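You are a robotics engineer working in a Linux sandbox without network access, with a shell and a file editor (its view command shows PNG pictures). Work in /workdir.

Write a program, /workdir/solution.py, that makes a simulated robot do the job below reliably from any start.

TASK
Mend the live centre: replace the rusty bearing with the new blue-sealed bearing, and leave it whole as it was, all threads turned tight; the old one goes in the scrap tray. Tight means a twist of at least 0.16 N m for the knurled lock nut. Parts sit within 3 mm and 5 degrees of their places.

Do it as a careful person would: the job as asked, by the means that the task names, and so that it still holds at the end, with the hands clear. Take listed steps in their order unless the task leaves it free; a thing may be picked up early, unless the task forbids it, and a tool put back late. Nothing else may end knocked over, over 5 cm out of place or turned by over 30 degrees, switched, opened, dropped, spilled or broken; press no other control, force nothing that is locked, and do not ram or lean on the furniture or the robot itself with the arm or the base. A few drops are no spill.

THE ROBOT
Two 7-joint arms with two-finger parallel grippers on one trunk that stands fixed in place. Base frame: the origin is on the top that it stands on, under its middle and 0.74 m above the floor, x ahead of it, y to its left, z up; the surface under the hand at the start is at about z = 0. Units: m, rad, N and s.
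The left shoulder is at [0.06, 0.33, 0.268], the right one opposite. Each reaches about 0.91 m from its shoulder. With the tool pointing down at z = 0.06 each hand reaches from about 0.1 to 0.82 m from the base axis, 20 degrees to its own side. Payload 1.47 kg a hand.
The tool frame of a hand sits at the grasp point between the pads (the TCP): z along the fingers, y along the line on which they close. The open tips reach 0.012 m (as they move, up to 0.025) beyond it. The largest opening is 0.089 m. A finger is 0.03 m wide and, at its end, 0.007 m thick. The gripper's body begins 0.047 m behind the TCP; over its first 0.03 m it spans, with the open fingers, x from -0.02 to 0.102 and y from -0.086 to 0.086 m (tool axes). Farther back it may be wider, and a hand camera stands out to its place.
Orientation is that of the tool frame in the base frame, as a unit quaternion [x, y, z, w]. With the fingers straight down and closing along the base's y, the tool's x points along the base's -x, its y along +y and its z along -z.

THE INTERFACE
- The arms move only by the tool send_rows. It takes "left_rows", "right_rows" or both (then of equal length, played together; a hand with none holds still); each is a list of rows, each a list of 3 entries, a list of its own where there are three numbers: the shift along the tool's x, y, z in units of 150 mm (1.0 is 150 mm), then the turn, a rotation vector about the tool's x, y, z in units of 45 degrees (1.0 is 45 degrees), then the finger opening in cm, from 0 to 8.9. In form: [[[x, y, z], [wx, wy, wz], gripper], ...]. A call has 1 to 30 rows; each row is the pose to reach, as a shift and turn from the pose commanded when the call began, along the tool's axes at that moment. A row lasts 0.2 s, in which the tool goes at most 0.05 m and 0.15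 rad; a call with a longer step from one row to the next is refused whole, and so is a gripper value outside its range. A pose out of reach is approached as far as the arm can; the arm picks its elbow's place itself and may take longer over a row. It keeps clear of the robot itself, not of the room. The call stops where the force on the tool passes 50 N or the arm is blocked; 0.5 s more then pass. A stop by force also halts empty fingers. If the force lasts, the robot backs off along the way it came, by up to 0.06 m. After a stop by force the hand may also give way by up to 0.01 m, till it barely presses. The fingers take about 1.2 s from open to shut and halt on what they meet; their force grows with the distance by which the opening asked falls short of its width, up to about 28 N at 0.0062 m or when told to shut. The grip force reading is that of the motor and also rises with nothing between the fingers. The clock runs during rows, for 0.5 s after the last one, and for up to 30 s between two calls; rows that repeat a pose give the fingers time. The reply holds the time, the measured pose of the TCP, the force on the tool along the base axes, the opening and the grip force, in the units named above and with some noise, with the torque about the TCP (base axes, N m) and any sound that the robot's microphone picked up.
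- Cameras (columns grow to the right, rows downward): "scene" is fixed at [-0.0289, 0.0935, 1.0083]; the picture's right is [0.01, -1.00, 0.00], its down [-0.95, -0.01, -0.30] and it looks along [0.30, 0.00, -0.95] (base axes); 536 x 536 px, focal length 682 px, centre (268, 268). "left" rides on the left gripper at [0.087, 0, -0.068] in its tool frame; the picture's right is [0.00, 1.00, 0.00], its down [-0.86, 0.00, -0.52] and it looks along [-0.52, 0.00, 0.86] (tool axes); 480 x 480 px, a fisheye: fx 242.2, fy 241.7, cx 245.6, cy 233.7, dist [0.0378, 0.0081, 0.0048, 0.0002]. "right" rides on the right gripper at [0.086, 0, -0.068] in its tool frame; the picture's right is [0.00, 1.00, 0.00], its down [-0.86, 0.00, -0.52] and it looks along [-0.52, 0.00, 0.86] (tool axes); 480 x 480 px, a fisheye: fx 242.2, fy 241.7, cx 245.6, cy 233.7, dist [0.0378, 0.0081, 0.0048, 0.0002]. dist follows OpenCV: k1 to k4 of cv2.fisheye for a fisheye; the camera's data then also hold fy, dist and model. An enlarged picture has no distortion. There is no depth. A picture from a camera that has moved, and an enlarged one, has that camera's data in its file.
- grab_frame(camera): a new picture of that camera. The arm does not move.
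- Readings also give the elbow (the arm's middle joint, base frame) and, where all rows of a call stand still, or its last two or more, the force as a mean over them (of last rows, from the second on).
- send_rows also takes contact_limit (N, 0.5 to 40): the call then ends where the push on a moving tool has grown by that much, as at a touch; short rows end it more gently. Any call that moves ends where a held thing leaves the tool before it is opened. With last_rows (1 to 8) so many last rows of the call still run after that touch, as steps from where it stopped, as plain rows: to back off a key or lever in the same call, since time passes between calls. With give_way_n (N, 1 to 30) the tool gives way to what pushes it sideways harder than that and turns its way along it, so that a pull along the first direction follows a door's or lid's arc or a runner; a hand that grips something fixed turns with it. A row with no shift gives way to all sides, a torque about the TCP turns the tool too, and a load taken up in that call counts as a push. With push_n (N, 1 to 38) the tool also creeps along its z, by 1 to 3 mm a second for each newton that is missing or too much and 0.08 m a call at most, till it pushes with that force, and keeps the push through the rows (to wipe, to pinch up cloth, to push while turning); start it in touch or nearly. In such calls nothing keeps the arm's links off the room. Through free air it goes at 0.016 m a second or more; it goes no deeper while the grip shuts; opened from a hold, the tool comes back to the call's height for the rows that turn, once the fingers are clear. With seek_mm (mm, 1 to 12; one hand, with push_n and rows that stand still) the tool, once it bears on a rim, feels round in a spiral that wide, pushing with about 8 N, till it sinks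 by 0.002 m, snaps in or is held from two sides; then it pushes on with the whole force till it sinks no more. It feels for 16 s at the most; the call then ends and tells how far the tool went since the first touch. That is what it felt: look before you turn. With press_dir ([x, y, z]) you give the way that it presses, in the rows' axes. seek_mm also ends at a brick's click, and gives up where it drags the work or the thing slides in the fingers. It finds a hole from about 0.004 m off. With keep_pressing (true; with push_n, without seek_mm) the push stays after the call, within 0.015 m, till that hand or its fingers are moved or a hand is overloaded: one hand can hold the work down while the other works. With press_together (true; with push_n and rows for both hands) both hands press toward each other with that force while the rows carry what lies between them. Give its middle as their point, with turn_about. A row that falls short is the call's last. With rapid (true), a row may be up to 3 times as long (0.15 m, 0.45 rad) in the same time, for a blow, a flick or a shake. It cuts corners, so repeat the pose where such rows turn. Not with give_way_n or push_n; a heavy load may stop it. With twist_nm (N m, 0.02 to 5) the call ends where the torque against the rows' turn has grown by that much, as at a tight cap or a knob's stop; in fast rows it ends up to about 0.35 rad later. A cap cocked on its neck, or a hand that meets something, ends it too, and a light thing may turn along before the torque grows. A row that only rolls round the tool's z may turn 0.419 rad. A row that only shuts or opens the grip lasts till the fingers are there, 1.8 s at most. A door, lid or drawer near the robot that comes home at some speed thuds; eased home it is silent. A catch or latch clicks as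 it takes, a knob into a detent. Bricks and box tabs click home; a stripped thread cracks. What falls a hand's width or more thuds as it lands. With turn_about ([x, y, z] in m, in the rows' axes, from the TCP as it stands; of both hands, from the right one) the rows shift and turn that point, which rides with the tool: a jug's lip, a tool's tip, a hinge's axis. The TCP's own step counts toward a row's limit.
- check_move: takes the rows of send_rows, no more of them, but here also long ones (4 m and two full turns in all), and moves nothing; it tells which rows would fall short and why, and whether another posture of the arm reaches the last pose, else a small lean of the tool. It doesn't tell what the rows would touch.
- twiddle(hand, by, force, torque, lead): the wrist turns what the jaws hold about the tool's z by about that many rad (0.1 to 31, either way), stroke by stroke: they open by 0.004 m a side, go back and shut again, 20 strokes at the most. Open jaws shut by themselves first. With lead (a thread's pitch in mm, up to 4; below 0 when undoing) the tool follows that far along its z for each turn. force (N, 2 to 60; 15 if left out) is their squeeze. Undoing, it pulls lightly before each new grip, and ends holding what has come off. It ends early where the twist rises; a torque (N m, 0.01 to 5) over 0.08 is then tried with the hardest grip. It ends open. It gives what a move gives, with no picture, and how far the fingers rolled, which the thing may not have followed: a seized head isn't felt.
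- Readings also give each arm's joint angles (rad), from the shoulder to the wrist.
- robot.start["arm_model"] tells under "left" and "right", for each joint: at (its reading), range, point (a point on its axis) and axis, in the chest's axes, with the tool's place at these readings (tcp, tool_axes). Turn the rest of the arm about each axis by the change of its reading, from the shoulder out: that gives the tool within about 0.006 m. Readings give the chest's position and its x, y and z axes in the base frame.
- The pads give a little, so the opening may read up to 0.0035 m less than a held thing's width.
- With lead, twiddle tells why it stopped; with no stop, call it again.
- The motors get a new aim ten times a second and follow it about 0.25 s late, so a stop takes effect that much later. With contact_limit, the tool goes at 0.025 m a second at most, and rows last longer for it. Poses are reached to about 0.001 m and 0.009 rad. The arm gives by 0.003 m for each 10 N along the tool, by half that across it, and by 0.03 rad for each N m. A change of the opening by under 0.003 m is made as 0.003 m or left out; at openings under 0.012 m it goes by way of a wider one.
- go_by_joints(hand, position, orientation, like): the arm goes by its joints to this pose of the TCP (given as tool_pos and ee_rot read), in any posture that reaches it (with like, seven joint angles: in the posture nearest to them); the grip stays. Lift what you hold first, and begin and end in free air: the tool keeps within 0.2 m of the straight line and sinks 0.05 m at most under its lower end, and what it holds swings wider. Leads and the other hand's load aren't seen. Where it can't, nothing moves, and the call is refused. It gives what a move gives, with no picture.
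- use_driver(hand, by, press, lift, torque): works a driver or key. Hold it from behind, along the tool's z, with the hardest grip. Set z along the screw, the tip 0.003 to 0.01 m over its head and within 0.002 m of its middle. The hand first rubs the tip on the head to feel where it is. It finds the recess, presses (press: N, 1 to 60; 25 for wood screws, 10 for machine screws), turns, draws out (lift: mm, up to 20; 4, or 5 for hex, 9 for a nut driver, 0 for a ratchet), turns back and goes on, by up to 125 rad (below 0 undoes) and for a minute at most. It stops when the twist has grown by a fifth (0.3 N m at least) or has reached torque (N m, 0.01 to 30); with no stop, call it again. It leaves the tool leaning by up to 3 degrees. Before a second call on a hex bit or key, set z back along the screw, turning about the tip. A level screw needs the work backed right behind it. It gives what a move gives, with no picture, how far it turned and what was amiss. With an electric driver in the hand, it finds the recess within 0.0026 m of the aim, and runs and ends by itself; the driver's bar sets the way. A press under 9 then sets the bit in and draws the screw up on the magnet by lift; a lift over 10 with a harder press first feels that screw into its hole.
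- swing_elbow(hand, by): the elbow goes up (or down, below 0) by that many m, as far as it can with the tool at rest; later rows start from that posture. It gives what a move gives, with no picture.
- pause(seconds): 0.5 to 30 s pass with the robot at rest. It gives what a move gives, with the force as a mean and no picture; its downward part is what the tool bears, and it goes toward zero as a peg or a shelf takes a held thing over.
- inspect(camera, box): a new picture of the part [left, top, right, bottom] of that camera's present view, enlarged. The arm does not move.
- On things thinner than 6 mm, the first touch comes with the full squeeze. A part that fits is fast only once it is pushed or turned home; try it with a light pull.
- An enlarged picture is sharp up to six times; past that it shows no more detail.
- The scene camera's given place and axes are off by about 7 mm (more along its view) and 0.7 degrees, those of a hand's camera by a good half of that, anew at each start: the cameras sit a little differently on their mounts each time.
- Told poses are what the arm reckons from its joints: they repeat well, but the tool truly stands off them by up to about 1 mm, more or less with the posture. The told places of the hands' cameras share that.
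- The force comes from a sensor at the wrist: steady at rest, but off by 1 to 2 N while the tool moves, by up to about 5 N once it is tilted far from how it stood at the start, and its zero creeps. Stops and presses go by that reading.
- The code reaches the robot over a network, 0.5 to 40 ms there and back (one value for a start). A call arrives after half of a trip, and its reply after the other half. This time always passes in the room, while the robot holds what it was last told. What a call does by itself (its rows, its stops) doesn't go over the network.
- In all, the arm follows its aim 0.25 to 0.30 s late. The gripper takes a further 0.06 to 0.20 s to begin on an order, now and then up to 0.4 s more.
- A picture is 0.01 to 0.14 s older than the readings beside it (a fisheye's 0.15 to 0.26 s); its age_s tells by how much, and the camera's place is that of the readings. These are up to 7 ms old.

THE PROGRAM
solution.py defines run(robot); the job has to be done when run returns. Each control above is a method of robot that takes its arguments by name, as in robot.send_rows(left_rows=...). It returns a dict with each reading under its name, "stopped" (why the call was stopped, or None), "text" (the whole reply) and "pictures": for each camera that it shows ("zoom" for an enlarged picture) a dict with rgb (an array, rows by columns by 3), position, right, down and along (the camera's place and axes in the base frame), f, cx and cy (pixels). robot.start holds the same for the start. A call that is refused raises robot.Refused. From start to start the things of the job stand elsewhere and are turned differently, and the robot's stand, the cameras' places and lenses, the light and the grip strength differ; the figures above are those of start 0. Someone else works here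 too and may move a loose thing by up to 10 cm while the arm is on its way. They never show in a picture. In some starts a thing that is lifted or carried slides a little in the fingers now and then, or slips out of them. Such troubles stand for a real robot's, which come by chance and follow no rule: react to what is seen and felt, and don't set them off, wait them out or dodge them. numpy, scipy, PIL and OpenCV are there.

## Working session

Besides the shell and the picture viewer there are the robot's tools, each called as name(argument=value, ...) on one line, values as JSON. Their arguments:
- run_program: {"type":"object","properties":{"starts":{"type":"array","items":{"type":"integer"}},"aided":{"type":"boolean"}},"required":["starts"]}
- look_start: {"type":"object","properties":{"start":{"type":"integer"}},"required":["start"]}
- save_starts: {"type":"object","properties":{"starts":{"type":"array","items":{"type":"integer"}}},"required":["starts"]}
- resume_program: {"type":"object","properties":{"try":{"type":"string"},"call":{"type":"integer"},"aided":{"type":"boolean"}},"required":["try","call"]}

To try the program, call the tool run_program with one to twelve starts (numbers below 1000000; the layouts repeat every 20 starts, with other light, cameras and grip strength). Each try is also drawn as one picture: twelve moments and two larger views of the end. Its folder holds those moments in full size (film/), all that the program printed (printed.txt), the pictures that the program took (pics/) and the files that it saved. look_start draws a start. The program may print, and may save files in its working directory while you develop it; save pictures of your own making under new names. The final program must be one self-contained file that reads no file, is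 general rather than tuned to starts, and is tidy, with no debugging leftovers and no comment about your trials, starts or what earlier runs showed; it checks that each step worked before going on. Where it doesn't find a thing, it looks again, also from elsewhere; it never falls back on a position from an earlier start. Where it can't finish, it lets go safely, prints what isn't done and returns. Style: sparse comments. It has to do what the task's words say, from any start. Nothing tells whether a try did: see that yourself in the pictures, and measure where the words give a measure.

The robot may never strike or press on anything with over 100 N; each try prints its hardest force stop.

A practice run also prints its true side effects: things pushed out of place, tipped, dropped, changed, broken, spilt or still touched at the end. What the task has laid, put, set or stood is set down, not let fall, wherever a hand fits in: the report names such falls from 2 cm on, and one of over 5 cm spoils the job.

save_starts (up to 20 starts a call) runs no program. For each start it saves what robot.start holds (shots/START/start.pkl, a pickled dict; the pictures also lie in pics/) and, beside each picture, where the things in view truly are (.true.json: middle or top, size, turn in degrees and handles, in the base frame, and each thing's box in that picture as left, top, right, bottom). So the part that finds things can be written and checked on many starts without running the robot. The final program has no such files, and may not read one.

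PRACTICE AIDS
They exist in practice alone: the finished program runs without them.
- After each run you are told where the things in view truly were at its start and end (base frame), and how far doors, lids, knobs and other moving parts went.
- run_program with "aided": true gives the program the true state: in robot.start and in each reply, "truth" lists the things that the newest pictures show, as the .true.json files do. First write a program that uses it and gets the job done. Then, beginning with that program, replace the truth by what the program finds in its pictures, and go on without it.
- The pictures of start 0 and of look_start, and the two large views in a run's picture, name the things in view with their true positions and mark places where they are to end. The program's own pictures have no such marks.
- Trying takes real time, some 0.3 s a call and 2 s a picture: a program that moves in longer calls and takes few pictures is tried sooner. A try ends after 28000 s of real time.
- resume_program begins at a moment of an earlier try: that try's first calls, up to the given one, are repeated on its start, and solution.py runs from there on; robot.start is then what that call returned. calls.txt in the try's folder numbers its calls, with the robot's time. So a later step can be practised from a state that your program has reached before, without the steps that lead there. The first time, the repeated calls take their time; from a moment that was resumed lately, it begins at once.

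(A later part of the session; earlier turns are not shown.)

run_program(starts=[121,125,174,128,138,127,132,123], aided=true)

```text
start 121: the program ran to its end; ended at 988 s after 678 calls; force stops 0; side effects: none; picture: runs/031_start121/film.png
truly, at the start (base frame, m): blue-sealed bearing middle [0.122, 0.196, 0.006], turned -32.0 degrees; cone head middle [0.26, 0.16, 0.076], turned -90.0 degrees; centre scrap top [0.26, -0.14, 0.004], turned -90.0 degrees; leaflet middle [0.501, 0.111, 0.133], turned -85.0 degrees; scrap tray middle [0.26, -0.14, 0.014], turned -90.0 degrees
truly, at the end (base frame, m): blue-sealed bearing middle [0.26, 0.16, 0.042], turned 8.0 degrees; cone head middle [0.259, 0.16, 0.076], turned -157.0 degrees; rusty bearing middle [0.258, -0.141, 0.01], turned -180.0 degrees; centre scrap top [0.26, -0.14, 0.004], turned -90.0 degrees; leaflet middle [0.501, 0.111, 0.133], turned -85.0 degrees; scrap tray middle [0.26, -0.14, 0.014], turned -90.0 degrees
The test lets the lock nut fall at 4 of 6 [0.277 0.031 0.14 ]
Trying again: the lock nut has slipped out.
The hunt ends: lock nut at [0.252 0.091 0.016] tilt 66 true ([0.253, 0.091, 0.014], 47)
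The test lets the spacer fall at 3 of 6 [0.246 0.267 0.141]
Trying again: the spacer has slipped out.
The hunt ends: spacer at [0.254 0.239 0.009] tilt 0 true ([0.255, 0.24, 0.009], 0)
The test lets the blue bearing fall at 2 of 10 [0.161 0.083 0.138]
Trying again: the blue bearing has slipped out.
The hunt ends: blue bearing at [0.147 0.109 0.006] tilt 0 true ([0.147, 0.109, 0.006], 0)
The test lets the blue bearing fall at 2 of 5 [0.068 0.129 0.137]
Trying again: the blue bearing has slipped out.
The hunt ends: blue bearing at [0.139 0.118 0.006] tilt 0 true ([0.14, 0.116, 0.006], 0)
The test lets the spacer fall at 6 of 6 [0.26  0.16  0.141]
Trying again: the spacer has slipped out.
The test lets the lock nut fall at 4 of 7 [0.269 0.139 0.14 ]
Trying again: the lock nut has slipped out.
The hunt ends: lock nut at [0.276 0.116 0.02 ] tilt 0 true ([0.276, 0.116, 0.021], 0)
The lock nut has taken 0.40 N m.
The live centre is mended.

start 125: the program ran to its end; ended at 558 s after 415 calls; force stops 0; side effects: none; picture: runs/031_start125/film.png
truly, at the start (base frame, m): blue-sealed bearing middle [0.102, 0.205, 0.006], turned 125.0 degrees; cone head middle [0.21, 0.01, 0.076], turned -90.0 degrees; centre scrap top [0.21, -0.29, 0.004], turned -90.0 degrees; leaflet middle [0.508, 0.06, 0.133], turned -85.0 degrees; scrap tray middle [0.21, -0.29, 0.014], turned -90.0 degrees; blue valve middle [0.22, -0.46, 0.038], turned -90.0 degrees
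truly, at the end (base frame, m): blue-sealed bearing middle [0.102, 0.205, 0.006], turned 125.0 degrees; cone head middle [0.235, 0.198, 0.044], turned -112.0 degrees; knurled lock nut middle [0.404, 0.043, 0.007], turned 84.0 degrees; centre scrap top [0.21, -0.29, 0.004], turned -90.0 degrees; leaflet middle [0.514, 0.061, 0.133], turned -85.0 degrees; scrap tray middle [0.21, -0.29, 0.014], turned -90.0 degrees
Trying again: the lock nut has slipped out.
The hunt ends: lock nut at [ 0.097 -0.026  0.015] tilt 90 true ([0.095, -0.024, 0.015], 90)
The test lets the lock nut fall at 5 of 8 [0.29  0.113 0.104]
Trying again: the lock nut has slipped out.
The hunt ends: lock nut at [0.191 0.052 0.023] tilt 21 true ([0.19, 0.051, 0.021], 0)
Trying again: the fingers met something on the way to the lock nut.
The hunt ends: lock nut at [0.191 0.052 0.024] tilt 20 true ([0.19, 0.051, 0.021], 0)
Trying again: the fingers met something on the way to the lock nut.
The hunt ends: lock nut at [0.191 0.052 0.023] tilt 21 true ([0.19, 0.051, 0.021], 0)
Trying again: the fingers met something on the way to the lock nut.
The hunt ends: lock nut at [0.19  0.05  0.029] tilt 90 true ([0.19, 0.051, 0.021], 0)
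The test lets the lock nut fall at 0 of 8 [0.22  0.036 0.17 ]
Trying again: the lock nut has slipped out.
The hunt ends: lock nut at [0.399 0.043 0.006] tilt 0 true ([0.398, 0.045, 0.007], 180)
Trying again: the fingers have not closed on the lock nut as they should.
Giving up: the lock nut could not be handled. Not done: take off the lock nut; take off the red bearing; take off the spacer; put the rusty bearing in

start 174: the program ran to its end; ended at 306 s after 341 calls; force stops 0; side effects: none; picture: runs/031_start174/film.png
truly, at the start (base frame, m): blue-sealed bearing middle [0.044, 0.141, 0.006], turned 24.0 degrees; cone head middle [0.141, -0.057, 0.076], turned -45.0 degrees; centre scrap top [0.354, -0.269, 0.004], turned -45.0 degrees; leaflet middle [0.355, 0.022, 0.133], turned -35.0 degrees; blue valve middle [0.481, -0.382, 0.038], turned -45.0 degrees; red valve middle [0.523, -0.424, 0.038], turned -45.0 degrees; yellow valve middle [0.566, -0.466, 0.038], turned -45.0 degrees; valve block middle [0.523, -0.424, 0.008], turned -45.0 degrees; scrap tray middle [0.354, -0.269, 0.014], turned -45.0 degrees
truly, at the end (base frame, m): blue-sealed bearing middle [0.044, 0.141, 0.006], turned 24.0 degrees; brass spacer middle [0.141, -0.057, 0.057], turned -45.0 degrees; red-sealed bearing middle [0.141, -0.057, 0.072], turned -45.0 degrees; cone head middle [0.268, -0.154, 0.044], turned -90.0 degrees; knurled lock nut middle [-0.03, 0.166, 0.007], turned 129.0 degrees; rusty bearing middle [0.141, -0.057, 0.042], turned -45.0 degrees; centre scrap top [0.354, -0.269, 0.004], turned -45.0 degrees; leaflet middle [0.355, 0.022, 0.133], turned -35.0 degrees
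The test lets the lock nut fall at 0 of 6 [ 0.102 -0.073  0.14 ]
Trying again: the lock nut has slipped out.
The test lets the lock nut fall at 1 of 6 [ 0.082 -0.081  0.14 ]
Trying again: the lock nut has slipped out.
The hunt ends: lock nut at [ 0.102 -0.071  0.02 ] tilt 0 true ([0.101, -0.072, 0.021], 0)
Trying again: the hand cannot get there.
Trying again: the hand cannot get there.
Trying again: the hand cannot get there.
Trying again: the hand cannot get there.
Trying again: the hand cannot get there.
Trying again: the hand cannot get there.
Trying again: the hand cannot get there.
Giving up: the red bearing could not be handled. Not done: take off the red bearing; take off the spacer; put the rusty bearing in the scrap tray; fit

start 128: the program ran to its end; ended at 1106 s after 670 calls; force stops 0; side effects: none; picture: runs/031_start128/film.png
truly, at the start (base frame, m): blue-sealed bearing middle [0.163, 0.048, 0.006], turned -150.0 degrees; cone head middle [0.21, -0.09, 0.076], turned -90.0 degrees; centre scrap top [0.21, -0.39, 0.004], turned -90.0 degrees; leaflet middle [0.475, -0.079, 0.133], turned -106.0 degrees; blue valve middle [0.22, -0.56, 0.038], turned -90.0 degrees; red valve middle [0.22, -0.62, 0.038], turned -90.0 degrees; scrap tray middle [0.21, -0.39, 0.014], turned -90.0 degrees; leaflet middle [0.489, -0.78, 0.133], turned -90.0 degrees
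truly, at the end (base frame, m): blue-sealed bearing middle [0.21, -0.09, 0.042], turned -168.0 degrees; cone head middle [0.21, -0.089, 0.076], turned -146.0 degrees; rusty bearing middle [0.21, -0.39, 0.01], turned -158.0 degrees; centre scrap top [0.209, -0.39, 0.004], turned -90.0 degrees; leaflet middle [0.475, -0.079, 0.133], turned -106.0 degrees; scrap tray middle [0.209, -0.39, 0.014], turned -90.0 degrees
The test lets the cone head fall at 7 of 8 [0.283 0.086 0.162]
Trying again: the cone head has slipped out.
The hunt ends: cone head at [0.218 0.072 0.026] tilt 90 true ([0.216, 0.072, 0.026], 90)
Trying again: the cone head was not felt to land.
The test lets the cone head fall at 0 of 4 [0.27  0.038 0.092]
Trying again: the cone head has slipped out.
The hunt ends: cone head at [ 0.305 -0.04   0.026] tilt 90 true ([0.305, -0.041, 0.026], 90)
The test lets the lock nut fall at 6 of 6 [0.26 0.03 0.14]
Trying again: the lock nut has slipped out.
The hunt ends: lock nut at [0.19  0.004 0.006] tilt 0 true ([0.19, 0.004, 0.007], 180)
The test lets the lock nut fall at 4 of 4 [0.26 0.03 0.14]
Trying again: the lock nut has slipped out.
The hunt ends: lock nut at [0.261 0.026 0.006] tilt 0 true ([0.261, 0.026, 0.007], 180)
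The test lets the rusty bearing fall at 6 of 13 [ 0.233 -0.284  0.25 ]
Trying again: the rusty bearing has slipped out.
The hunt ends: rusty bearing at [ 0.244 -0.261  0.006] tilt 0 true ([0.21, -0.09, 0.042], 0)
Trying again: the lock nut slides over the thread, so it may be upside down.
The lock nut has taken 0.47 N m.
The live centre is mended.

start 138: the program ran to its end; ended at 1035 s after 935 calls; force stops 0; side effects: none; picture: runs/031_start138/film.png
truly, at the start (base frame, m): blue-sealed bearing middle [0.23, 0.402, 0.006], turned 118.0 degrees; cone head middle [0.26, 0.16, 0.076], turned -90.0 degrees; centre scrap top [0.26, -0.14, 0.004], turned -90.0 degrees; leaflet middle [0.516, 0.045, 0.133], turned -89.0 degrees; scrap tray middle [0.26, -0.14, 0.014], turned -90.0 degrees
truly, at the end (base frame, m): blue-sealed bearing middle [0.044, -0.107, 0.021], turned -157.0 degrees; brass spacer middle [0.333, -0.015, 0.009], turned 113.0 degrees; red-sealed bearing middle [0.163, 0.033, 0.006], turned -120.0 degrees; cone head middle [0.355, 0.392, 0.044], turned -90.0 degrees; knurled lock nut middle [0.277, 0.031, 0.007], turned -14.0 degrees; rusty bearing middle [0.262, -0.14, 0.01], turned -67.0 degrees; centre scrap top [0.262, -0.141, 0.004], turned -90.0 degrees; scrap tray middle [0.262, -0.141, 0.014], turned -90.0 degrees; leaflet middle [0.516, 0.045, 0.133], turned -89.0 degrees; blue valve middle [0.27, -0.31, 0.038], turned -90.0 degrees
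The test lets the red bearing fall at 3 of 7 [0.19  0.069 0.138]
Trying again: the red bearing has slipped out.
The hunt ends: red bearing at [0.197 0.086 0.006] tilt 0 true ([0.198, 0.086, 0.006], 0)
The test lets the rusty bearing fall at 5 of 12 [ 0.261 -0.011  0.14 ]
Trying again: the rusty bearing has slipped out.
The hunt ends: rusty bearing at [0.258 0.028 0.013] tilt 20 true ([0.259, 0.028, 0.015], 30)
The test lets the rusty bearing fall at 7 of 7 [ 0.259 -0.133  0.143]
Trying again: the rusty bearing has slipped out.
The hunt ends: rusty bearing at [ 0.286 -0.163  0.01 ] tilt 0 true ([0.288, -0.163, 0.01], 0)
Trying again: the fingers met something on the way to the rusty bearing.
The hunt ends: rusty bearing at [ 0.285 -0.161  0.01 ] tilt 0 true ([0.288, -0.163, 0.01], 0)
Trying again: the fingers met something on the way to the rusty bearing.
The hunt ends: rusty bearing at [ 0.286 -0.163  0.01 ] tilt 0 true ([0.288, -0.163, 0.01], 0)
The test lets the blue bearing fall at 2 of 23 [0.237 0.35  0.2  ]
Trying again: the blue bearing has slipped out.
The hunt ends: blue bearing at [0.249 0.364 0.021] tilt 90 true ([0.25, 0.364, 0.021], 90)
The test lets the blue bearing fall at 15 of 17 [ 0.211 -0.057  0.17 ]
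Trying again: the blue bearing has slipped out.
Giving up: the blue bearing is not to be found. Not done: fit the blue bearing; fit the spacer; fit the red bearing; fit the lock nut; fit the cone he

start 127: the program ran to its end; ended at 1309 s after 993 calls; force stops 0; side effects: none; picture: runs/031_start127/film.png
truly, at the start (base frame, m): blue-sealed bearing middle [0.038, 0.796, 0.006], turned -71.0 degrees; cone head middle [0.21, 0.51, 0.076], turned -90.0 degrees; centre scrap top [0.21, 0.21, 0.004], turned -90.0 degrees; blue valve middle [0.22, 0.04, 0.038], turned -90.0 degrees; red valve middle [0.22, -0.02, 0.038], turned -90.0 degrees; yellow valve middle [0.22, -0.08, 0.038], turned -90.0 degrees; valve block middle [0.22, -0.02, 0.008], turned -90.0 degrees; leaflet middle [0.489, -0.18, 0.133], turned -90.0 degrees; scrap tray middle [0.21, 0.21, 0.014], turned -90.0 degrees
truly, at the end (base frame, m): blue-sealed bearing middle [0.21, 0.51, 0.042], turned -145.0 degrees; brass spacer middle [0.21, 0.51, 0.057], turned 125.0 degrees; red-sealed bearing middle [0.21, 0.51, 0.072], turned -69.0 degrees; cone head middle [0.21, 0.509, 0.076], turned -135.0 degrees; knurled lock nut middle [0.21, 0.51, 0.084], turned 93.0 degrees; rusty bearing middle [0.215, 0.21, 0.01], turned 171.0 degrees; centre scrap top [0.215, 0.21, 0.004], turned -90.0 degrees; leaflet middle [0.444, 0.559, 0.133], turned -98.0 degrees; scrap tray middle [0.215, 0.21, 0.014], turned -90.0 degrees; leaflet middle [0.489, -0.18, 0.133], turned -90.0 degrees
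The test lets the lock nut fall at 5 of 6 [0.26 0.63 0.14]
Trying again: the lock nut has slipped out.
The hunt ends: lock nut at [0.258 0.632 0.006] tilt 0 true ([0.258, 0.633, 0.007], 0)
The test lets the rusty bearing fall at 11 of 13 [0.245 0.192 0.141]
Trying again: the rusty bearing has slipped out.
The hunt ends: rusty bearing at [0.232 0.231 0.01 ] tilt 0 true ([0.232, 0.231, 0.01], 0)
Trying again: the fingers met something on the way to the rusty bearing.
The hunt ends: rusty bearing at [0.231 0.231 0.01 ] tilt 0 true ([0.232, 0.231, 0.01], 0)
Trying again: the fingers met something on the way to the rusty bearing.
The hunt ends: rusty bearing at [0.232 0.231 0.01 ] tilt 0 true ([0.232, 0.231, 0.01], 0)
The test lets the blue bearing fall at 11 of 14 [0.198 0.53  0.137]
Trying again: the blue bearing has slipped out.
The hunt ends: blue bearing at [0.181 0.582 0.013] tilt 20 true ([0.181, 0.581, 0.015], 28)
Trying again: the fingers have not closed on the spacer as they should.
The hunt ends: spacer at [0.269 0.806 0.009] tilt 0 true ([0.269, 0.806, 0.009], 0)
The test lets the spacer fall at 13 of 13 [0.21  0.51  0.141]
Trying again: the spacer has slipped out.
Trying again: the red bearing has slipped out.
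The hunt ends: red bearing at [0.243 0.756 0.006] tilt 0 true ([0.244, 0.757, 0.006], 0)
The test lets the red bearing fall at 8 of 10 [0.21  0.51  0.138]
Trying again: the red bearing has slipped out.
The hunt ends: red bearing at [0.226 0.625 0.006] tilt 0 true ([0.227, 0.625, 0.006], 0)
The test lets the red bearing fall at 1 of 5 [0.216 0.556 0.138]
Trying again: the red bearing has slipped out.
The hunt ends: red bearing at [0.22  0.578 0.015] tilt 40 true ([0.22, 0.579, 0.014], 37)
The test lets the lock nut fall at 4 of 7 [0.219 0.531 0.14 ]
Trying again: the lock nut has slipped out.
The hunt ends: lock nut at [0.198 0.564 0.02 ] tilt 0 true ([0.196, 0.566, 0.021], 0)
The lock nut has taken 0.35 N m.
The live centre is mended.

start 132: the program did not end by itself; ended at 77 s after 61 calls; force stops 0; side effects: none; picture: runs/031_start132/film.png
truly, at the start (base frame, m): blue-sealed bearing middle [0.186, 0.07, 0.006], turned 159.0 degrees; cone head middle [0.21, -0.09, 0.076], turned -90.0 degrees; centre scrap top [0.21, -0.39, 0.004], turned -90.0 degrees; leaflet middle [0.474, -0.064, 0.133], turned -106.0 degrees; blue valve middle [0.22, -0.56, 0.038], turned -90.0 degrees; red valve middle [0.22, -0.62, 0.038], turned -90.0 degrees; scrap tray middle [0.21, -0.39, 0.014], turned -90.0 degrees; valve block middle [0.22, -0.62, 0.008], turned -90.0 degrees; yellow valve middle [0.22, -0.68, 0.038], turned -90.0 degrees; leaflet middle [0.489, -0.78, 0.133], turned -90.0 degrees
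truly, at the end (base frame, m): blue-sealed bearing middle [0.186, 0.07, 0.006], turned 159.0 degrees; brass spacer middle [0.21, -0.09, 0.057], turned -90.0 degrees; red-sealed bearing middle [0.21, -0.09, 0.072], turned -90.0 degrees; cone head middle [0.585, 0.256, 0.026], turned -180.0 degrees; knurled lock nut middle [0.21, -0.09, 0.084], turned -90.0 degrees; rusty bearing middle [0.21, -0.09, 0.042], turned -90.0 degrees; centre scrap top [0.21, -0.39, 0.004], turned -90.0 degrees; leaflet middle [0.474, -0.064, 0.133], turned -106.0 degrees
The test lets the cone head fall at 3 of 11 [0.253 0.015 0.162]
Trying again: the cone head has slipped out.

start 123: the program ran to its end; ended at 777 s after 449 calls; force stops 0; side effects: none; picture: runs/031_start123/film.png
truly, at the start (base frame, m): blue-sealed bearing middle [0.393, 0.158, 0.006], turned -57.0 degrees; cone head middle [0.26, 0.16, 0.076], turned -90.0 degrees; centre scrap top [0.26, -0.14, 0.004], turned -90.0 degrees; scrap tray middle [0.26, -0.14, 0.014], turned -90.0 degrees; leaflet middle [0.581, 0.134, 0.133], turned -90.0 degrees; blue valve middle [0.27, -0.31, 0.038], turned -90.0 degrees
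truly, at the end (base frame, m): blue-sealed bearing middle [0.26, 0.16, 0.042], turned -79.0 degrees; brass spacer middle [0.26, 0.16, 0.057], turned -113.0 degrees; red-sealed bearing middle [0.26, 0.16, 0.072], turned -113.0 degrees; cone head middle [0.261, 0.16, 0.076], turned 146.0 degrees; knurled lock nut middle [0.26, 0.16, 0.084], turned 10.0 degrees; rusty bearing middle [0.261, -0.14, 0.01], turned -180.0 degrees; centre scrap top [0.26, -0.14, 0.004], turned -90.0 degrees; scrap tray middle [0.26, -0.14, 0.014], turned -90.0 degrees; leaflet middle [0.646, 0.121, 0.133], turned -103.0 degrees
The test lets the cone head fall at 6 of 10 [0.338 0.345 0.162]
Trying again: the cone head has slipped out.
The hunt ends: cone head at [0.502 0.226 0.026] tilt 90 true ([0.502, 0.23, 0.026], 90)
Trying again: the cone head was not felt to land.
The test lets the cone head fall at 3 of 10 [0.336 0.125 0.146]
Trying again: the cone head has slipped out.
The hunt ends: cone head at [ 0.323 -0.007  0.026] tilt 90 true ([0.323, -0.006, 0.026], 90)
The lock nut has taken 0.39 N m.
The live centre is mended.
```

View /workdir/runs/031_start123/film.png

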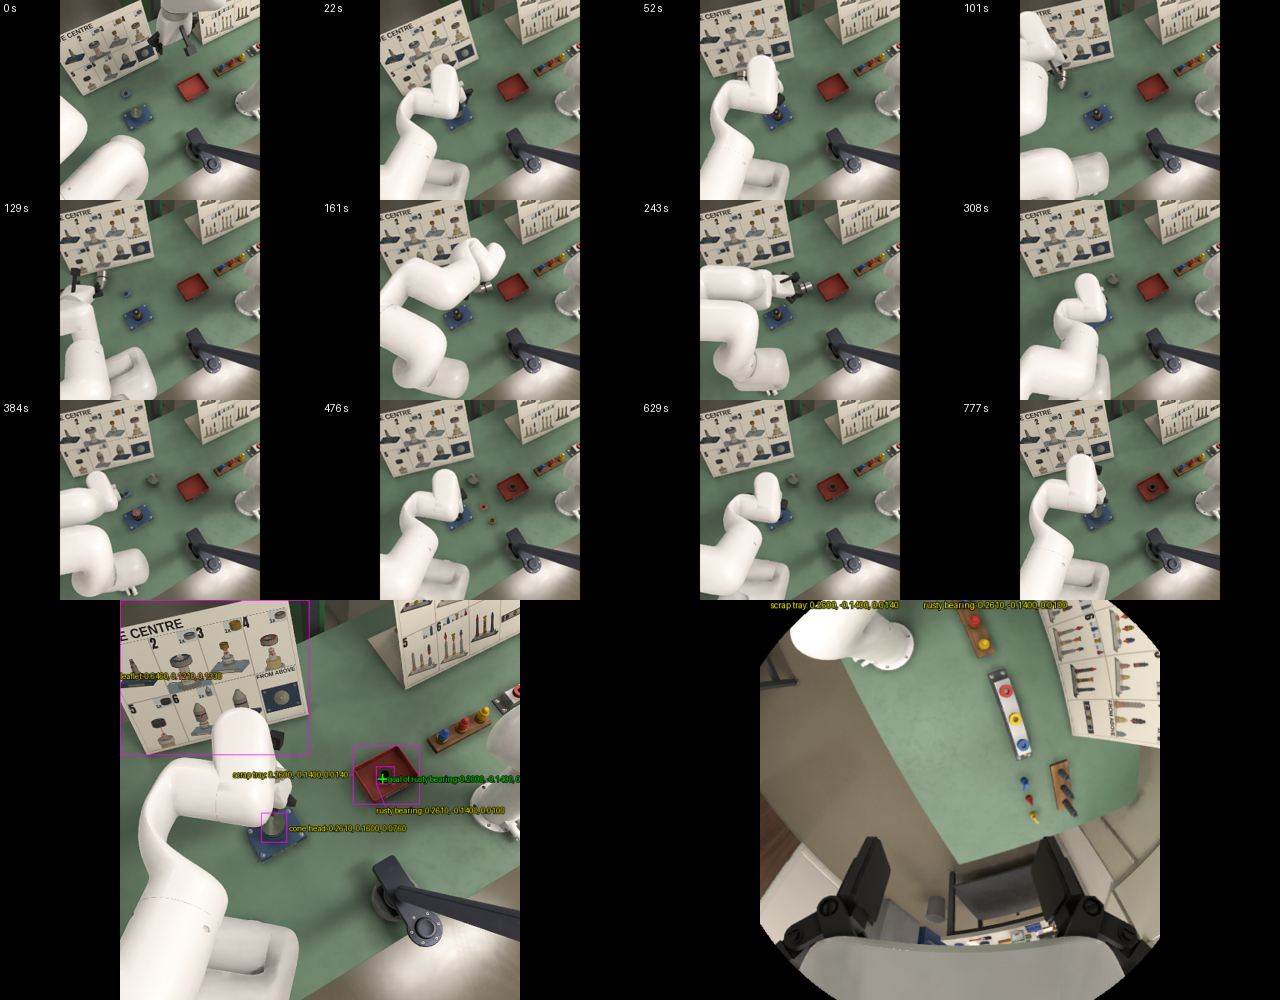

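```bash
cd /workdir; cut -c1-200 runs/031_start123/log.txt | sed -n '/park cone/,/put_by lock/p' | head -120
```

```text
>> park cone head t=41 #35
The test lets the cone head fall at 6 of 10 [0.338 0.345 0.162]
      #36 44.0 send8 p=[0.338, 0.3456, 0.1625] yaw=67 tilt=0.0 F=[-0.1, 0.0, 0.1] Tz=0.000 w=0.0548  
      SOUND heard: thud
      #37 45.9 send3 p=[0.3379, 0.3455, 0.1624] yaw=67 tilt=0.0 F=[0.0, 0.0, 0.1] Tz=0.000 w=0.0000  
Trying again: the cone head has slipped out.
>> recover cone head t=46 #37
      #38 47.7 send1 p=[0.338, 0.3455, 0.1623] yaw=67 tilt=0.0 F=[-0.1, 0.0, 0.2] Tz=0.010 w=0.0680  
      #39 49.0 send4 p=[0.3378, 0.3451, 0.214] yaw=67 tilt=0.2 F=[-0.1, 0.2, 0.1] Tz=0.000 w=0.0680  
      #40 50.5 send1 p=[0.3379, 0.3452, 0.214] yaw=67 tilt=0.2 F=[-0.2, 0.2, 0.3] Tz=0.010 w=0.0240  
      #41 51.8 go_b p=[0.2608, 0.1599, 0.2142] yaw=22 tilt=0.3 F=[-0.3, -0.1, 0.5] Tz=0.000 w=0.0240  
   hover left [0.2613 0.1603 0.2142] strain 0.00 q [ 0.672 -0.74   0.031  2.702  0.016  1.182  1.08 ]
      #43 58.1 send29 p=[0.2614, 0.1607, 0.1275] yaw=23 tilt=0.1 F=[0.0, 0.1, 0.4] Tz=0.010 w=0.0240 {'contact_limit': 5} 
      #44 59.9 send6 p=[0.2608, 0.1605, 0.2142] yaw=23 tilt=0.2 F=[-0.1, 0.1, 0.3] Tz=0.010 w=0.0240  
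   felt cone head False -6.2 mm over its seat
>> hunt cone head t=60 #44
      #45 61.9 go_b p=[0.2873, 0.432, 0.3004] yaw=120 tilt=0.1 F=[-0.2, 0.1, 0.5] Tz=0.000 w=0.0240  
      #48 64.1 go_b p=[0.388, 0.4316, 0.2992] yaw=60 tilt=0.2 F=[-0.3, -0.1, 0.2] Tz=0.000 w=0.0240  
      #51 66.1 go_b p=[0.4378, 0.3444, 0.3002] yaw=-0 tilt=0.4 F=[-0.1, 0.1, 0.4] Tz=0.000 w=0.0240  
      #54 68.1 go_b p=[0.387, 0.2582, 0.3] yaw=-60 tilt=0.3 F=[-0.1, 0.5, 0.3] Tz=0.000 w=0.0240  
      #57 70.3 go_b p=[0.2874, 0.2585, 0.2999] yaw=-120 tilt=0.1 F=[0.0, 0.3, 0.3] Tz=0.000 w=0.0240  
   search cone head 5 views 0.55 32.4s [('0.93', ([0.4999, 0.2271, 0.026 ]), ([-0.83,  0.56,  0.  ])), ('0.59', ([0.5175, 0.2527, 0.026 ]), ([-0.56, -0.83,  0.  ])), ('0.51', ([0.4959, 0.2591, 0.026 ]
   search cone head 5 views 0.18 1.8s []
      #60 101.1 go_b p=[0.457, 0.2271, 0.2193] yaw=180 tilt=0.1 F=[0.0, 0.1, 0.1] Tz=0.010 w=0.0240  
      #63 102.6 go_b p=[0.4568, 0.227, 0.3302] yaw=180 tilt=0.1 F=[0.2, 0.0, 0.4] Tz=0.000 w=0.0240  
      #64 109.0 go_b p=[0.4784, 0.2649, 0.33] yaw=120 tilt=0.1 F=[-0.1, 0.0, -0.1] Tz=0.000 w=0.0240  
      #65 110.1 go_b p=[0.4781, 0.2651, 0.2203] yaw=120 tilt=0.1 F=[0.2, 0.2, 0.3] Tz=0.000 w=0.0240  
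   search cone head 2 views 0.05153882032022075 1.1s [('0.64', ([0.5038, 0.228 , 0.026 ]), ([-0.83,  0.56,  0.  ])), ('0.26', ([0.5346, 0.237 , 0.026 ]), ([-0.38, -0.92,  0.  ]))]
      #68 112.8 go_b p=[0.3988, 0.2923, 0.3308] yaw=149 tilt=0.3 F=[-0.4, 0.2, 0.3] Tz=0.000 w=0.0240  
      #71 115.3 go_b p=[0.5064, 0.3516, 0.3296] yaw=89 tilt=0.2 F=[-0.1, 0.0, 0.0] Tz=0.010 w=0.0240  
      #74 119.4 go_b p=[0.5007, 0.1041, 0.3298] yaw=-92 tilt=0.2 F=[-0.1, 0.0, 0.2] Tz=0.010 w=0.0240  
      #77 121.7 go_b p=[0.3953, 0.1689, 0.3301] yaw=-151 tilt=0.2 F=[0.0, 0.0, 0.0] Tz=0.000 w=0.0240  
   search cone head 6 views 0.05153882032022075 3.1s [('0.71', ([0.5018, 0.226 , 0.026 ]), ([-0.83,  0.56,  0.  ])), ('0.22', ([0.5299, 0.2384, 0.026 ]), ([ 0.98, -0.2 ,  0.  ]))]
   examine cone head True [0.4999 0.2271 0.026 ] est [0.5388 0.2013 0.026 ] true [0.502, 0.23, 0.026] tilt 90 z [-0.011, 0.063] @122 err [-0.2 -4.   0. ] [-0.8315  0.5556  0.    ]
The hunt ends: cone head at [0.502 0.226 0.026] tilt 90 true ([0.502, 0.23, 0.026], 90)
>> put_by cone head t=122 #79
>> pick_up cone head t=122 #79
      #80 126.5 send1 p=[0.3954, 0.1689, 0.33] yaw=-151 tilt=0.2 F=[0.0, -0.1, 0.0] Tz=0.000 w=0.0695  
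      #81 128.9 go_b p=[0.4132, 0.2855, 0.1994] yaw=-33 tilt=48.6 F=[0.7, -1.4, -0.1] Tz=0.100 w=0.0695  
      #82 130.5 go_b p=[0.4142, 0.2849, 0.1109] yaw=-34 tilt=48.7 F=[0.6, -1.8, 0.4] Tz=0.130 w=0.0695  
   hover left [0.4137 0.2849 0.1108] strain 33.82 q [ 0.005 -0.34   0.016  2.908  1.965  0.463 -2.4  ]
      #84 137.0 send30 p=[0.4686, 0.2476, 0.0526] yaw=-34 tilt=48.6 F=[0.5, -1.7, 0.2] Tz=0.120 w=0.0695 {'contact_limit': 5} 
      #85 139.2 send8 p=[0.4832, 0.2383, 0.0374] yaw=-34 tilt=48.6 F=[0.5, -1.6, 0.1] Tz=0.120 w=0.0695 {'contact_limit': 5} 
      #86 140.7 send2 p=[0.4841, 0.2387, 0.0377] yaw=-34 tilt=48.9 F=[1.1, 0.3, 2.7] Tz=0.140 w=0.0519  
      #87 143.0 send8 p=[0.4131, 0.2845, 0.1106] yaw=-34 tilt=48.6 F=[0.7, -1.9, -5.9] Tz=0.140 w=0.0513  
>> park cone head t=143 #87
      #88 144.6 go_b p=[0.4136, 0.285, 0.1709] yaw=-34 tilt=48.9 F=[0.4, -1.6, -5.6] Tz=0.120 w=0.0513  
      #89 147.7 go_b p=[0.3772, 0.2286, 0.1694] yaw=-90 tilt=39.8 F=[-0.7, 1.7, -6.4] Tz=-0.040 w=0.0513  
      #90 148.5 go_b p=[0.3772, 0.2286, 0.153] yaw=-90 tilt=40.3 F=[-0.1, 2.0, -6.1] Tz=-0.010 w=0.0513  
   hover left [0.377  0.2285 0.1528] strain 0.00 q [ 0.583 -0.024  0.082  2.36  -0.552  1.326 -0.627]
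   PEEK  cone head true-expected (tool axes, mm) [-12.2   0.2   2.5] tilt 77 z [0.092, 0.182] @148
      #93 149.9 send3 p=[0.3775, 0.2841, 0.0866] yaw=-90 tilt=40.2 F=[-0.3, 2.0, -6.0] Tz=0.000 w=0.0513  
      #94 152.7 send11 p=[0.377, 0.3042, 0.0627] yaw=-90 tilt=40.3 F=[-0.2, 2.3, -6.4] Tz=-0.010 w=0.0513 {'contact_limit': 4} 
Trying again: the cone head was not felt to land.
>> recover cone head t=153 #94
      #95 154.6 send7 p=[0.377, 0.2399, 0.1392] yaw=-90 tilt=40.3 F=[0.1, 2.0, -6.4] Tz=0.020 w=0.0513  
>> put_by cone head t=155 #95
>> park cone head t=155 #95
The test lets the cone head fall at 3 of 10 [0.336 0.125 0.146]
      #96 157.0 send5 p=[0.3353, 0.1252, 0.1453] yaw=-103 tilt=40.1 F=[-0.1, 1.9, -0.2] Tz=-0.040 w=0.0548  
      SOUND heard: thud
      #97 158.9 send3 p=[0.3354, 0.1253, 0.1453] yaw=-103 tilt=40.1 F=[-0.1, 1.8, -0.2] Tz=-0.040 w=0.0000  
Trying again: the cone head has slipped out.
>> recover cone head t=159 #97
      #98 160.7 send1 p=[0.3355, 0.1252, 0.1462] yaw=-103 tilt=40.1 F=[-0.3, 1.6, -0.5] Tz=-0.060 w=0.0675  
      #99 162.2 send5 p=[0.325, 0.0819, 0.1978] yaw=-103 tilt=40.1 F=[-0.3, 1.6, -0.3] Tz=-0.060 w=0.0675  
      #100 163.6 send1 p=[0.3251, 0.082, 0.1977] yaw=-103 tilt=40.1 F=[-0.3, 1.5, -0.3] Tz=-0.060 w=0.0244  
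      #101 165.2 go_b p=[0.2609, 0.1603, 0.2139] yaw=-113 tilt=0.2 F=[0.1, -0.2, 0.3] Tz=0.010 w=0.0244  
   hover left [0.2613 0.1603 0.2142] strain 0.00 q [ 0.705 -0.738 -0.003  2.702 -0.002  1.182 -1.262]
      #103 171.6 send29 p=[0.2607, 0.1604, 0.127] yaw=-112 tilt=0.4 F=[0.1, -0.3, 0.3] Tz=0.010 w=0.0244 {'contact_limit': 5} 
      #104 173.3 send6 p=[0.2608, 0.1608, 0.2142] yaw=-112 tilt=0.0 F=[0.1, -0.1, 0.2] Tz=0.000 w=0.0244  
   felt cone head False -6.7 mm over its seat
>> hunt cone head t=173 #104
      #105 175.2 go_b p=[0.2351, 0.1247, 0.3003] yaw=180 tilt=0.2 F=[0.0, -0.1, -0.1] Tz=0.000 w=0.0244  
      #108 177.6 go_b p=[0.2863, 0.038, 0.2999] yaw=-120 tilt=0.3 F=[0.1, -0.1, -0.1] Tz=0.000 w=0.0244  
      #111 179.8 go_b p=[0.3863, 0.0382, 0.2996] yaw=-60 tilt=0.1 F=[-0.1, -0.1, 0.0] Tz=0.000 w=0.0244  
      #114 181.9 go_b p=[0.4357, 0.1256, 0.2998] yaw=0 tilt=0.1 F=[0.3, 0.4, -0.2] Tz=0.010 w=0.0244  
      #117 184.0 go_b p=[0.3857, 0.2113, 0.2996] yaw=60 tilt=0.0 F=[0.0, -0.4, 0.1] Tz=0.000 w=0.0244  
      #120 186.5 go_b p=[0.2856, 0.2119, 0.2998] yaw=120 tilt=0.3 F=[0.3, -0.2, 0.3] Tz=0.000 w=0.0244  
   search cone head 6 views 0.55 35.8s [('0.96', ([ 0.3297, -0.0051,  0.026 ]), ([0., 1., 0.])), ('0.66', ([ 0.3177, -0.0411,  0.026 ]), ([0.2 , 0.98, 0.  ])), ('0.57', ([ 0.5337, -0.0031,  0.027 ]), 
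   search cone head 6 views 0.18 3.1s [('0.76', ([ 0.3237, -0.0071,  0.026 ]), ([0.2 , 0.98, 0.  ])), ('0.29', ([0.3117, 0.0329, 0.026 ]), ([ 0.83, -0.56,  0.  ])), ('0.25', ([0.3517, 0.0249, 0.026 ])
      #123 218.3 go_b p=[0.3076, 0.032, 0.2198] yaw=120 tilt=0.3 F=[0.1, -0.1, 0.1] Tz=0.010 w=0.0244  
      #126 220.7 go_b p=[0.3512, 0.0327, 0.2195] yaw=60 tilt=0.1 F=[0.1, -0.1, 0.2] Tz=0.000 w=0.0244  
      #129 223.0 go_b p=[0.3736, -0.0058, 0.2193] yaw=0 tilt=0.3 F=[0.0, -0.3, 0.0] Tz=0.000 w=0.0244  
      #132 225.2 go_b p=[0.3507, -0.043, 0.2195] yaw=-60 tilt=0.3 F=[0.0, 0.0, 0.0] Tz=0.000 w=0.0244  
      #135 227.4 go_b p=[0.3079, -0.0427, 0.2197] yaw=-120 tilt=0.3 F=[0.2, 0.2, 0.0] Tz=0.000 w=0.0244  
      #138 229.8 go_b p=[0.2861, -0.0053, 0.2194] yaw=-180 tilt=0.3 F=[0.1, 0.0, 0.3] Tz=0.000 w=0.0244  
   search cone head 6 views 0.05153882032022075 3.4s [('0.96', ([ 0.3232, -0.0071,  0.026 ]), ([0.2 , 0.98, 0.  ])), ('0.49', ([ 0.3192, -0.0391,  0.026 ]), ([0.2 , 0.98, 0.  ]))]
   examine cone head True [ 0.3297 -0.0051  0.026 ] est [ 0.3145 -0.0508  0.026 ] true [0.323, -0.006, 0.026] tilt 90 z [-0.01, 0.062] @230 err [ 0.2 -1.1  0. ] [0.1951 0.9808 0.    ]
The hunt ends: cone head at [ 0.323 -0.007  0.026] tilt 90 true ([0.323, -0.006, 0.026], 90)
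>> put_by cone head t=230 #140
>> pick_up cone head t=230 #140
      #141 234.7 send1 p=[0.2863, -0.0055, 0.2193] yaw=-180 tilt=0.2 F=[0.0, -0.1, 0.4] Tz=0.000 w=0.0704  
      #142 236.9 go_b p=[0.342, 0.086, 0.1104] yaw=-101 tilt=48.9 F=[0.8, -1.0, 1.2] Tz=-0.110 w=0.0704  
   hover left [0.3417 0.086  0.1108] strain 0.00 q [ 0.38  -0.08  -0.056  2.662  1.22   0.916 -2.409]
      #144 243.5 send30 p=[0.3288, 0.0212, 0.0524] yaw=-101 tilt=49.0 F=[0.7, -1.1, 1.2] Tz=-0.110 w=0.0704 {'contact_limit': 5} 
      #145 245.6 send8 p=[0.3253, 0.0032, 0.037] yaw=-101 tilt=49.0 F=[0.8, -0.9, 1.3] Tz=-0.110 w=0.0704 {'contact_limit': 5} 
      #146 247.7 send2 p=[0.3251, 0.0035, 0.0369] yaw=-101 tilt=48.8 F=[0.9, -0.9, 1.5] Tz=-0.120 w=0.0508  
      #147 249.8 send8 p=[0.3412, 0.087, 0.1111] yaw=-101 tilt=48.5 F=[0.6, -1.1, -4.8] Tz=-0.090 w=0.0508  
>> park cone head t=250 #147
      #148 253.8 go_b p=[0.3772, -0.0736, 0.1418] yaw=-90 tilt=39.9 F=[-0.3, 1.9, -6.4] Tz=-0.010 w=0.0508  
   hover left [ 0.377  -0.0732  0.1418] strain 0.00 q [ 1.056  0.757  0.016  1.237 -0.332  1.77  -0.463]
   PEEK  cone head true-expected (tool axes, mm) [-1.6  0.2 -0.4] tilt 1 z [0.087, 0.177] @254
      #151 255.2 send3 p=[0.3774, -0.0174, 0.0755] yaw=-90 tilt=39.9 F=[-0.1, 1.8, -5.8] Tz=-0.020 w=0.0508  
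      #152 258.2 send11 p=[0.3771, 0.0008, 0.0544] yaw=-90 tilt=40.3 F=[0.2, 2.8, -3.5] Tz=-0.040 w=0.0508 {'contact_limit': 4} stopped in row 11 (left hand): the force on the tool changed
      #153 259.6 send2 p=[0.3771, 0.0008, 0.0544] yaw=-90 tilt=40.3 F=[-0.1, 2.0, 0.0] Tz=-0.010 w=0.0656  
      #154 261.7 send8 p=[0.3768, -0.0693, 0.1361] yaw=-90 tilt=40.4 F=[-0.3, 2.2, -0.4] Tz=-0.020 w=0.0656  
>> put_by lock nut t=262 #154
```

```bash
cd /workdir && cut -c1-330 runs/031_start174/log.txt | sed -n '/The hunt ends/,$p' | head -60; ls runs/031_start174/state*
```

```text
The hunt ends: lock nut at [ 0.102 -0.071  0.02 ] tilt 0 true ([0.101, -0.072, 0.021], 0)
>> put_by lock nut t=263 #155
>> pick_up lock nut t=263 #155
      #156 265.2 send1 p=[0.1427, -0.1432, 0.2196] yaw=-60 tilt=0.1 F=[0.1, 0.4, 0.3] Tz=0.020 w=0.0480  
      #157 266.9 go_b p=[0.0915, -0.0669, 0.1536] yaw=-22 tilt=0.3 F=[-0.2, 0.7, -0.3] Tz=0.010 w=0.0480  
   hover right [ 0.0914 -0.0671  0.1535] strain 1.33 q [ 1.417 -0.649  0.037  2.829  0.024  0.965  1.824]
   score lock nut ['0.86']
   score lock nut ['0.84']
   share 0.64
   confirm lock nut True est [ 0.1019 -0.072   0.014 ] true [0.101, -0.072, 0.021] tilt 0 z [0.014, 0.027] @267 err [ 0.9  0.  -0.5]
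      #161 268.9 go_b p=[0.1019, -0.0723, 0.1536] yaw=0 tilt=0.3 F=[0.1, 0.2, 0.0] Tz=0.010 w=0.0480  
   hover right [ 0.1019 -0.072   0.1535] strain 2.33 q [ 1.417 -0.672 -0.005  2.845 -0.007  0.969  1.417]
      #163 270.1 send3 p=[0.1022, -0.0728, 0.0832] yaw=-0 tilt=0.3 F=[-0.2, 0.4, 0.4] Tz=0.020 w=0.0480  
      #164 273.6 send15 p=[0.1021, -0.0715, 0.0414] yaw=-0 tilt=0.2 F=[0.1, 0.3, 0.5] Tz=0.010 w=0.0480 {'contact_limit': 5} 
      #165 275.2 send2 p=[0.1021, -0.0716, 0.0414] yaw=-0 tilt=0.2 F=[0.2, 0.3, 0.7] Tz=0.010 w=0.0293  
      #166 277.3 send8 p=[0.1021, -0.0716, 0.1536] yaw=-0 tilt=0.2 F=[0.4, 0.2, -0.9] Tz=0.000 w=0.0293  
>> park lock nut t=277 #166
      #167 278.7 go_b p=[0.1019, -0.0721, 0.1997] yaw=-0 tilt=0.2 F=[0.1, 0.2, -0.8] Tz=0.010 w=0.0293  
      REFUSED go_by_joints it found no way there; nothing moved
      #169 279.6 send2 p=[0.0899, -0.0325, 0.2146] yaw=4 tilt=0.2 F=[0.3, 0.1, -0.7] Tz=0.020 w=0.0293  
      #170 280.6 send2 p=[0.0742, 0.0081, 0.2239] yaw=8 tilt=0.4 F=[0.0, 0.5, -0.5] Tz=0.010 w=0.0293  
      #171 281.5 send2 p=[0.0547, 0.0497, 0.227] yaw=12 tilt=0.2 F=[0.3, 0.3, -0.4] Tz=0.010 w=0.0293  
      #172 282.4 send2 p=[0.0309, 0.0905, 0.2248] yaw=15 tilt=0.3 F=[0.1, -0.2, -0.2] Tz=0.020 w=0.0293  
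      #173 283.4 send2 p=[0.0027, 0.1299, 0.2157] yaw=19 tilt=0.3 F=[0.2, 0.1, -0.4] Tz=0.010 w=0.0293  
      #174 284.5 send2 p=[-0.0278, 0.1643, 0.201] yaw=22 tilt=0.2 F=[0.3, 0.0, -0.5] Tz=0.010 w=0.0293  
      #175 285.8 go_b p=[-0.0287, 0.1655, 0.1391] yaw=22 tilt=0.2 F=[0.1, 0.2, -0.3] Tz=0.010 w=0.0293  
   hover right [-0.0288  0.1657  0.1395] strain 2.08 q [1.737 0.215 0.01  2.042 0.    0.887 1.356]
   PEEK  lock nut true-expected (tool axes, mm) [-1.3 -0.1  0.1] tilt 0 z [0.112, 0.125] @286
      #178 287.2 send3 p=[-0.0289, 0.1659, 0.0527] yaw=22 tilt=0.1 F=[0.3, 0.1, 0.1] Tz=0.010 w=0.0293  
      #179 290.0 send11 p=[-0.029, 0.166, 0.0273] yaw=22 tilt=0.1 F=[0.1, 0.5, 0.6] Tz=0.030 w=0.0293 {'contact_limit': 4} stopped in row 11 (right hand): the force on the tool change
      #180 291.3 send2 p=[-0.029, 0.166, 0.0272] yaw=22 tilt=0.1 F=[0.1, 0.1, 0.4] Tz=0.020 w=0.0432  
      #181 293.4 send8 p=[-0.0286, 0.1655, 0.14] yaw=22 tilt=0.1 F=[0.3, 0.3, -0.2] Tz=0.010 w=0.0432  
>> put_by red bearing t=293 #181
>> pull_off red bearing t=293 #181
      #182 294.4 send1 p=[-0.0286, 0.1656, 0.1394] yaw=22 tilt=0.1 F=[0.3, 0.0, 0.0] Tz=0.020 w=0.0512  
      REFUSED go_by_joints it found no way there; nothing moved
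      CHECK right hand would fall short: row 2, 3, 4, 5, 6 (row 2: the arm would meet the other arm; short by 0.009 m and 0.0 rad; no clear posture reaches the last pose from here; it does with the tool turned by [0.244, 0.105, 0.0] rad about the base axes)
      REFUSED go_by_joints it found no way there; nothing moved
      CHECK right hand would fall short: row 1, 2, 3, 4, 5, 6 (row 1: the arm would meet the other arm; short by 0.007 m and 0.0 rad; no clear posture reaches the last pose from here; it does with the tool turned by [0.244, 0.105, 0.0] rad about the base axes)
      REFUSED go_by_joints it found no way there; nothing moved
      CHECK right hand would fall short: row 2, 3, 4, 5, 6 (row 2: the arm would meet the other arm; short by 0.009 m and 0.0 rad; no clear posture reaches the last pose from here; it does with the tool turned by [0.244, 0.105, 0.0] rad about the base axes)
      REFUSED go_by_joints it found no way there; nothing moved
      CHECK right hand would fall short: row 2, 3, 4, 5, 6 (row 2: the arm would meet the other arm; short by 0.009 m and 0.0 rad; no clear posture reaches the last pose from here; it does with the tool turned by [0.244, 0.105, 0.0] rad about the base axes)
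      REFUSED go_by_joints it found no way there; nothing moved
      CHECK right hand would fall short: row 2, 3, 4, 5, 6 (row 2: the arm would meet the other arm; short by 0.009 m and 0.0 rad; no clear posture reaches the last pose from here; it does with the tool turned by [0.244, 0.105, 0.0] rad about the base axes)
      REFUSED go_by_joints it found no way there; nothing moved
      CHECK right hand would fall short: row 2, 3, 4, 5, 6 (row 2: the arm would meet the other arm; short by 0.009 m and 0.0 rad; no clear posture reaches the last pose from here; it does with the tool turned by [0.244, 0.105, 0.0] rad about the base axes)
      REFUSED go_by_joints it found no way there; nothing moved
      CHECK right hand would fall short: row 2, 3, 4, 5, 6 (row 2: the arm would meet the other arm; short by 0.009 m and 0.0 rad; no clear posture reaches the last pose from here; it does with the tool turned by [0.244, 0.105, 0.0] rad about the base axes)
      REFUSED go_by_joints it found no way there; nothing moved
      CHECK right hand would fall short: row 2, 3, 4, 5, 6 (row 2: the arm would meet the other arm; short by 0.009 m and 0.0 rad; no clear posture reaches the last pose from here; it does with the tool turned by [0.244, 0.105, 0.0] rad about the base axes)
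      REFUSED go_by_joints it found no way there; nothing moved
      CHECK right hand would fall short: row 2, 3, 4, 5, 6 (row 2: the arm would meet the other arm; short by 0.009 m and 0.0 rad; no clear posture reaches the last pose from here; it does with the tool turned by [0.244, 0.105, 0.0] rad about the base axes)
Trying again: the hand cannot get there.
>> recover red bearing t=294 #191
      #192 295.8 send1 p=[-0.0285, 0.166, 0.1491] yaw=22 tilt=0.2 F=[0.4, 0.3, 0.2] Tz=0.000 w=0.0512  
      #193 296.9 send1 p=[-0.0285, 0.166, 0.1491] yaw=22 tilt=0.2 F=[0.4, 0.2, 0.3] Tz=0.000 w=0.0245  
      REFUSED go_by_joints it found no way there; nothing moved
      CHECK right hand would fall short: row 1, 2, 3, 4, 5, 6 (row 1: the arm would meet the other arm; short by 0.004 m and 0.0 rad; no clear posture reaches the last pose from here; it does with the tool turned by [0.244, 0.105, 0.0] rad about the base axes)
      REFUSED go_by_joints it found no way there; nothing moved
runs/031_start174/state_108.pkl
runs/031_start174/state_15.pkl
runs/031_start174/state_155.pkl
runs/031_start174/state_166.pkl
runs/031_start174/state_181.pkl
runs/031_start174/state_23.pkl
runs/031_start174/state_32.pkl
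runs/031_start174/state_87.pkl
runs/031_start174/state_98.pkl
```

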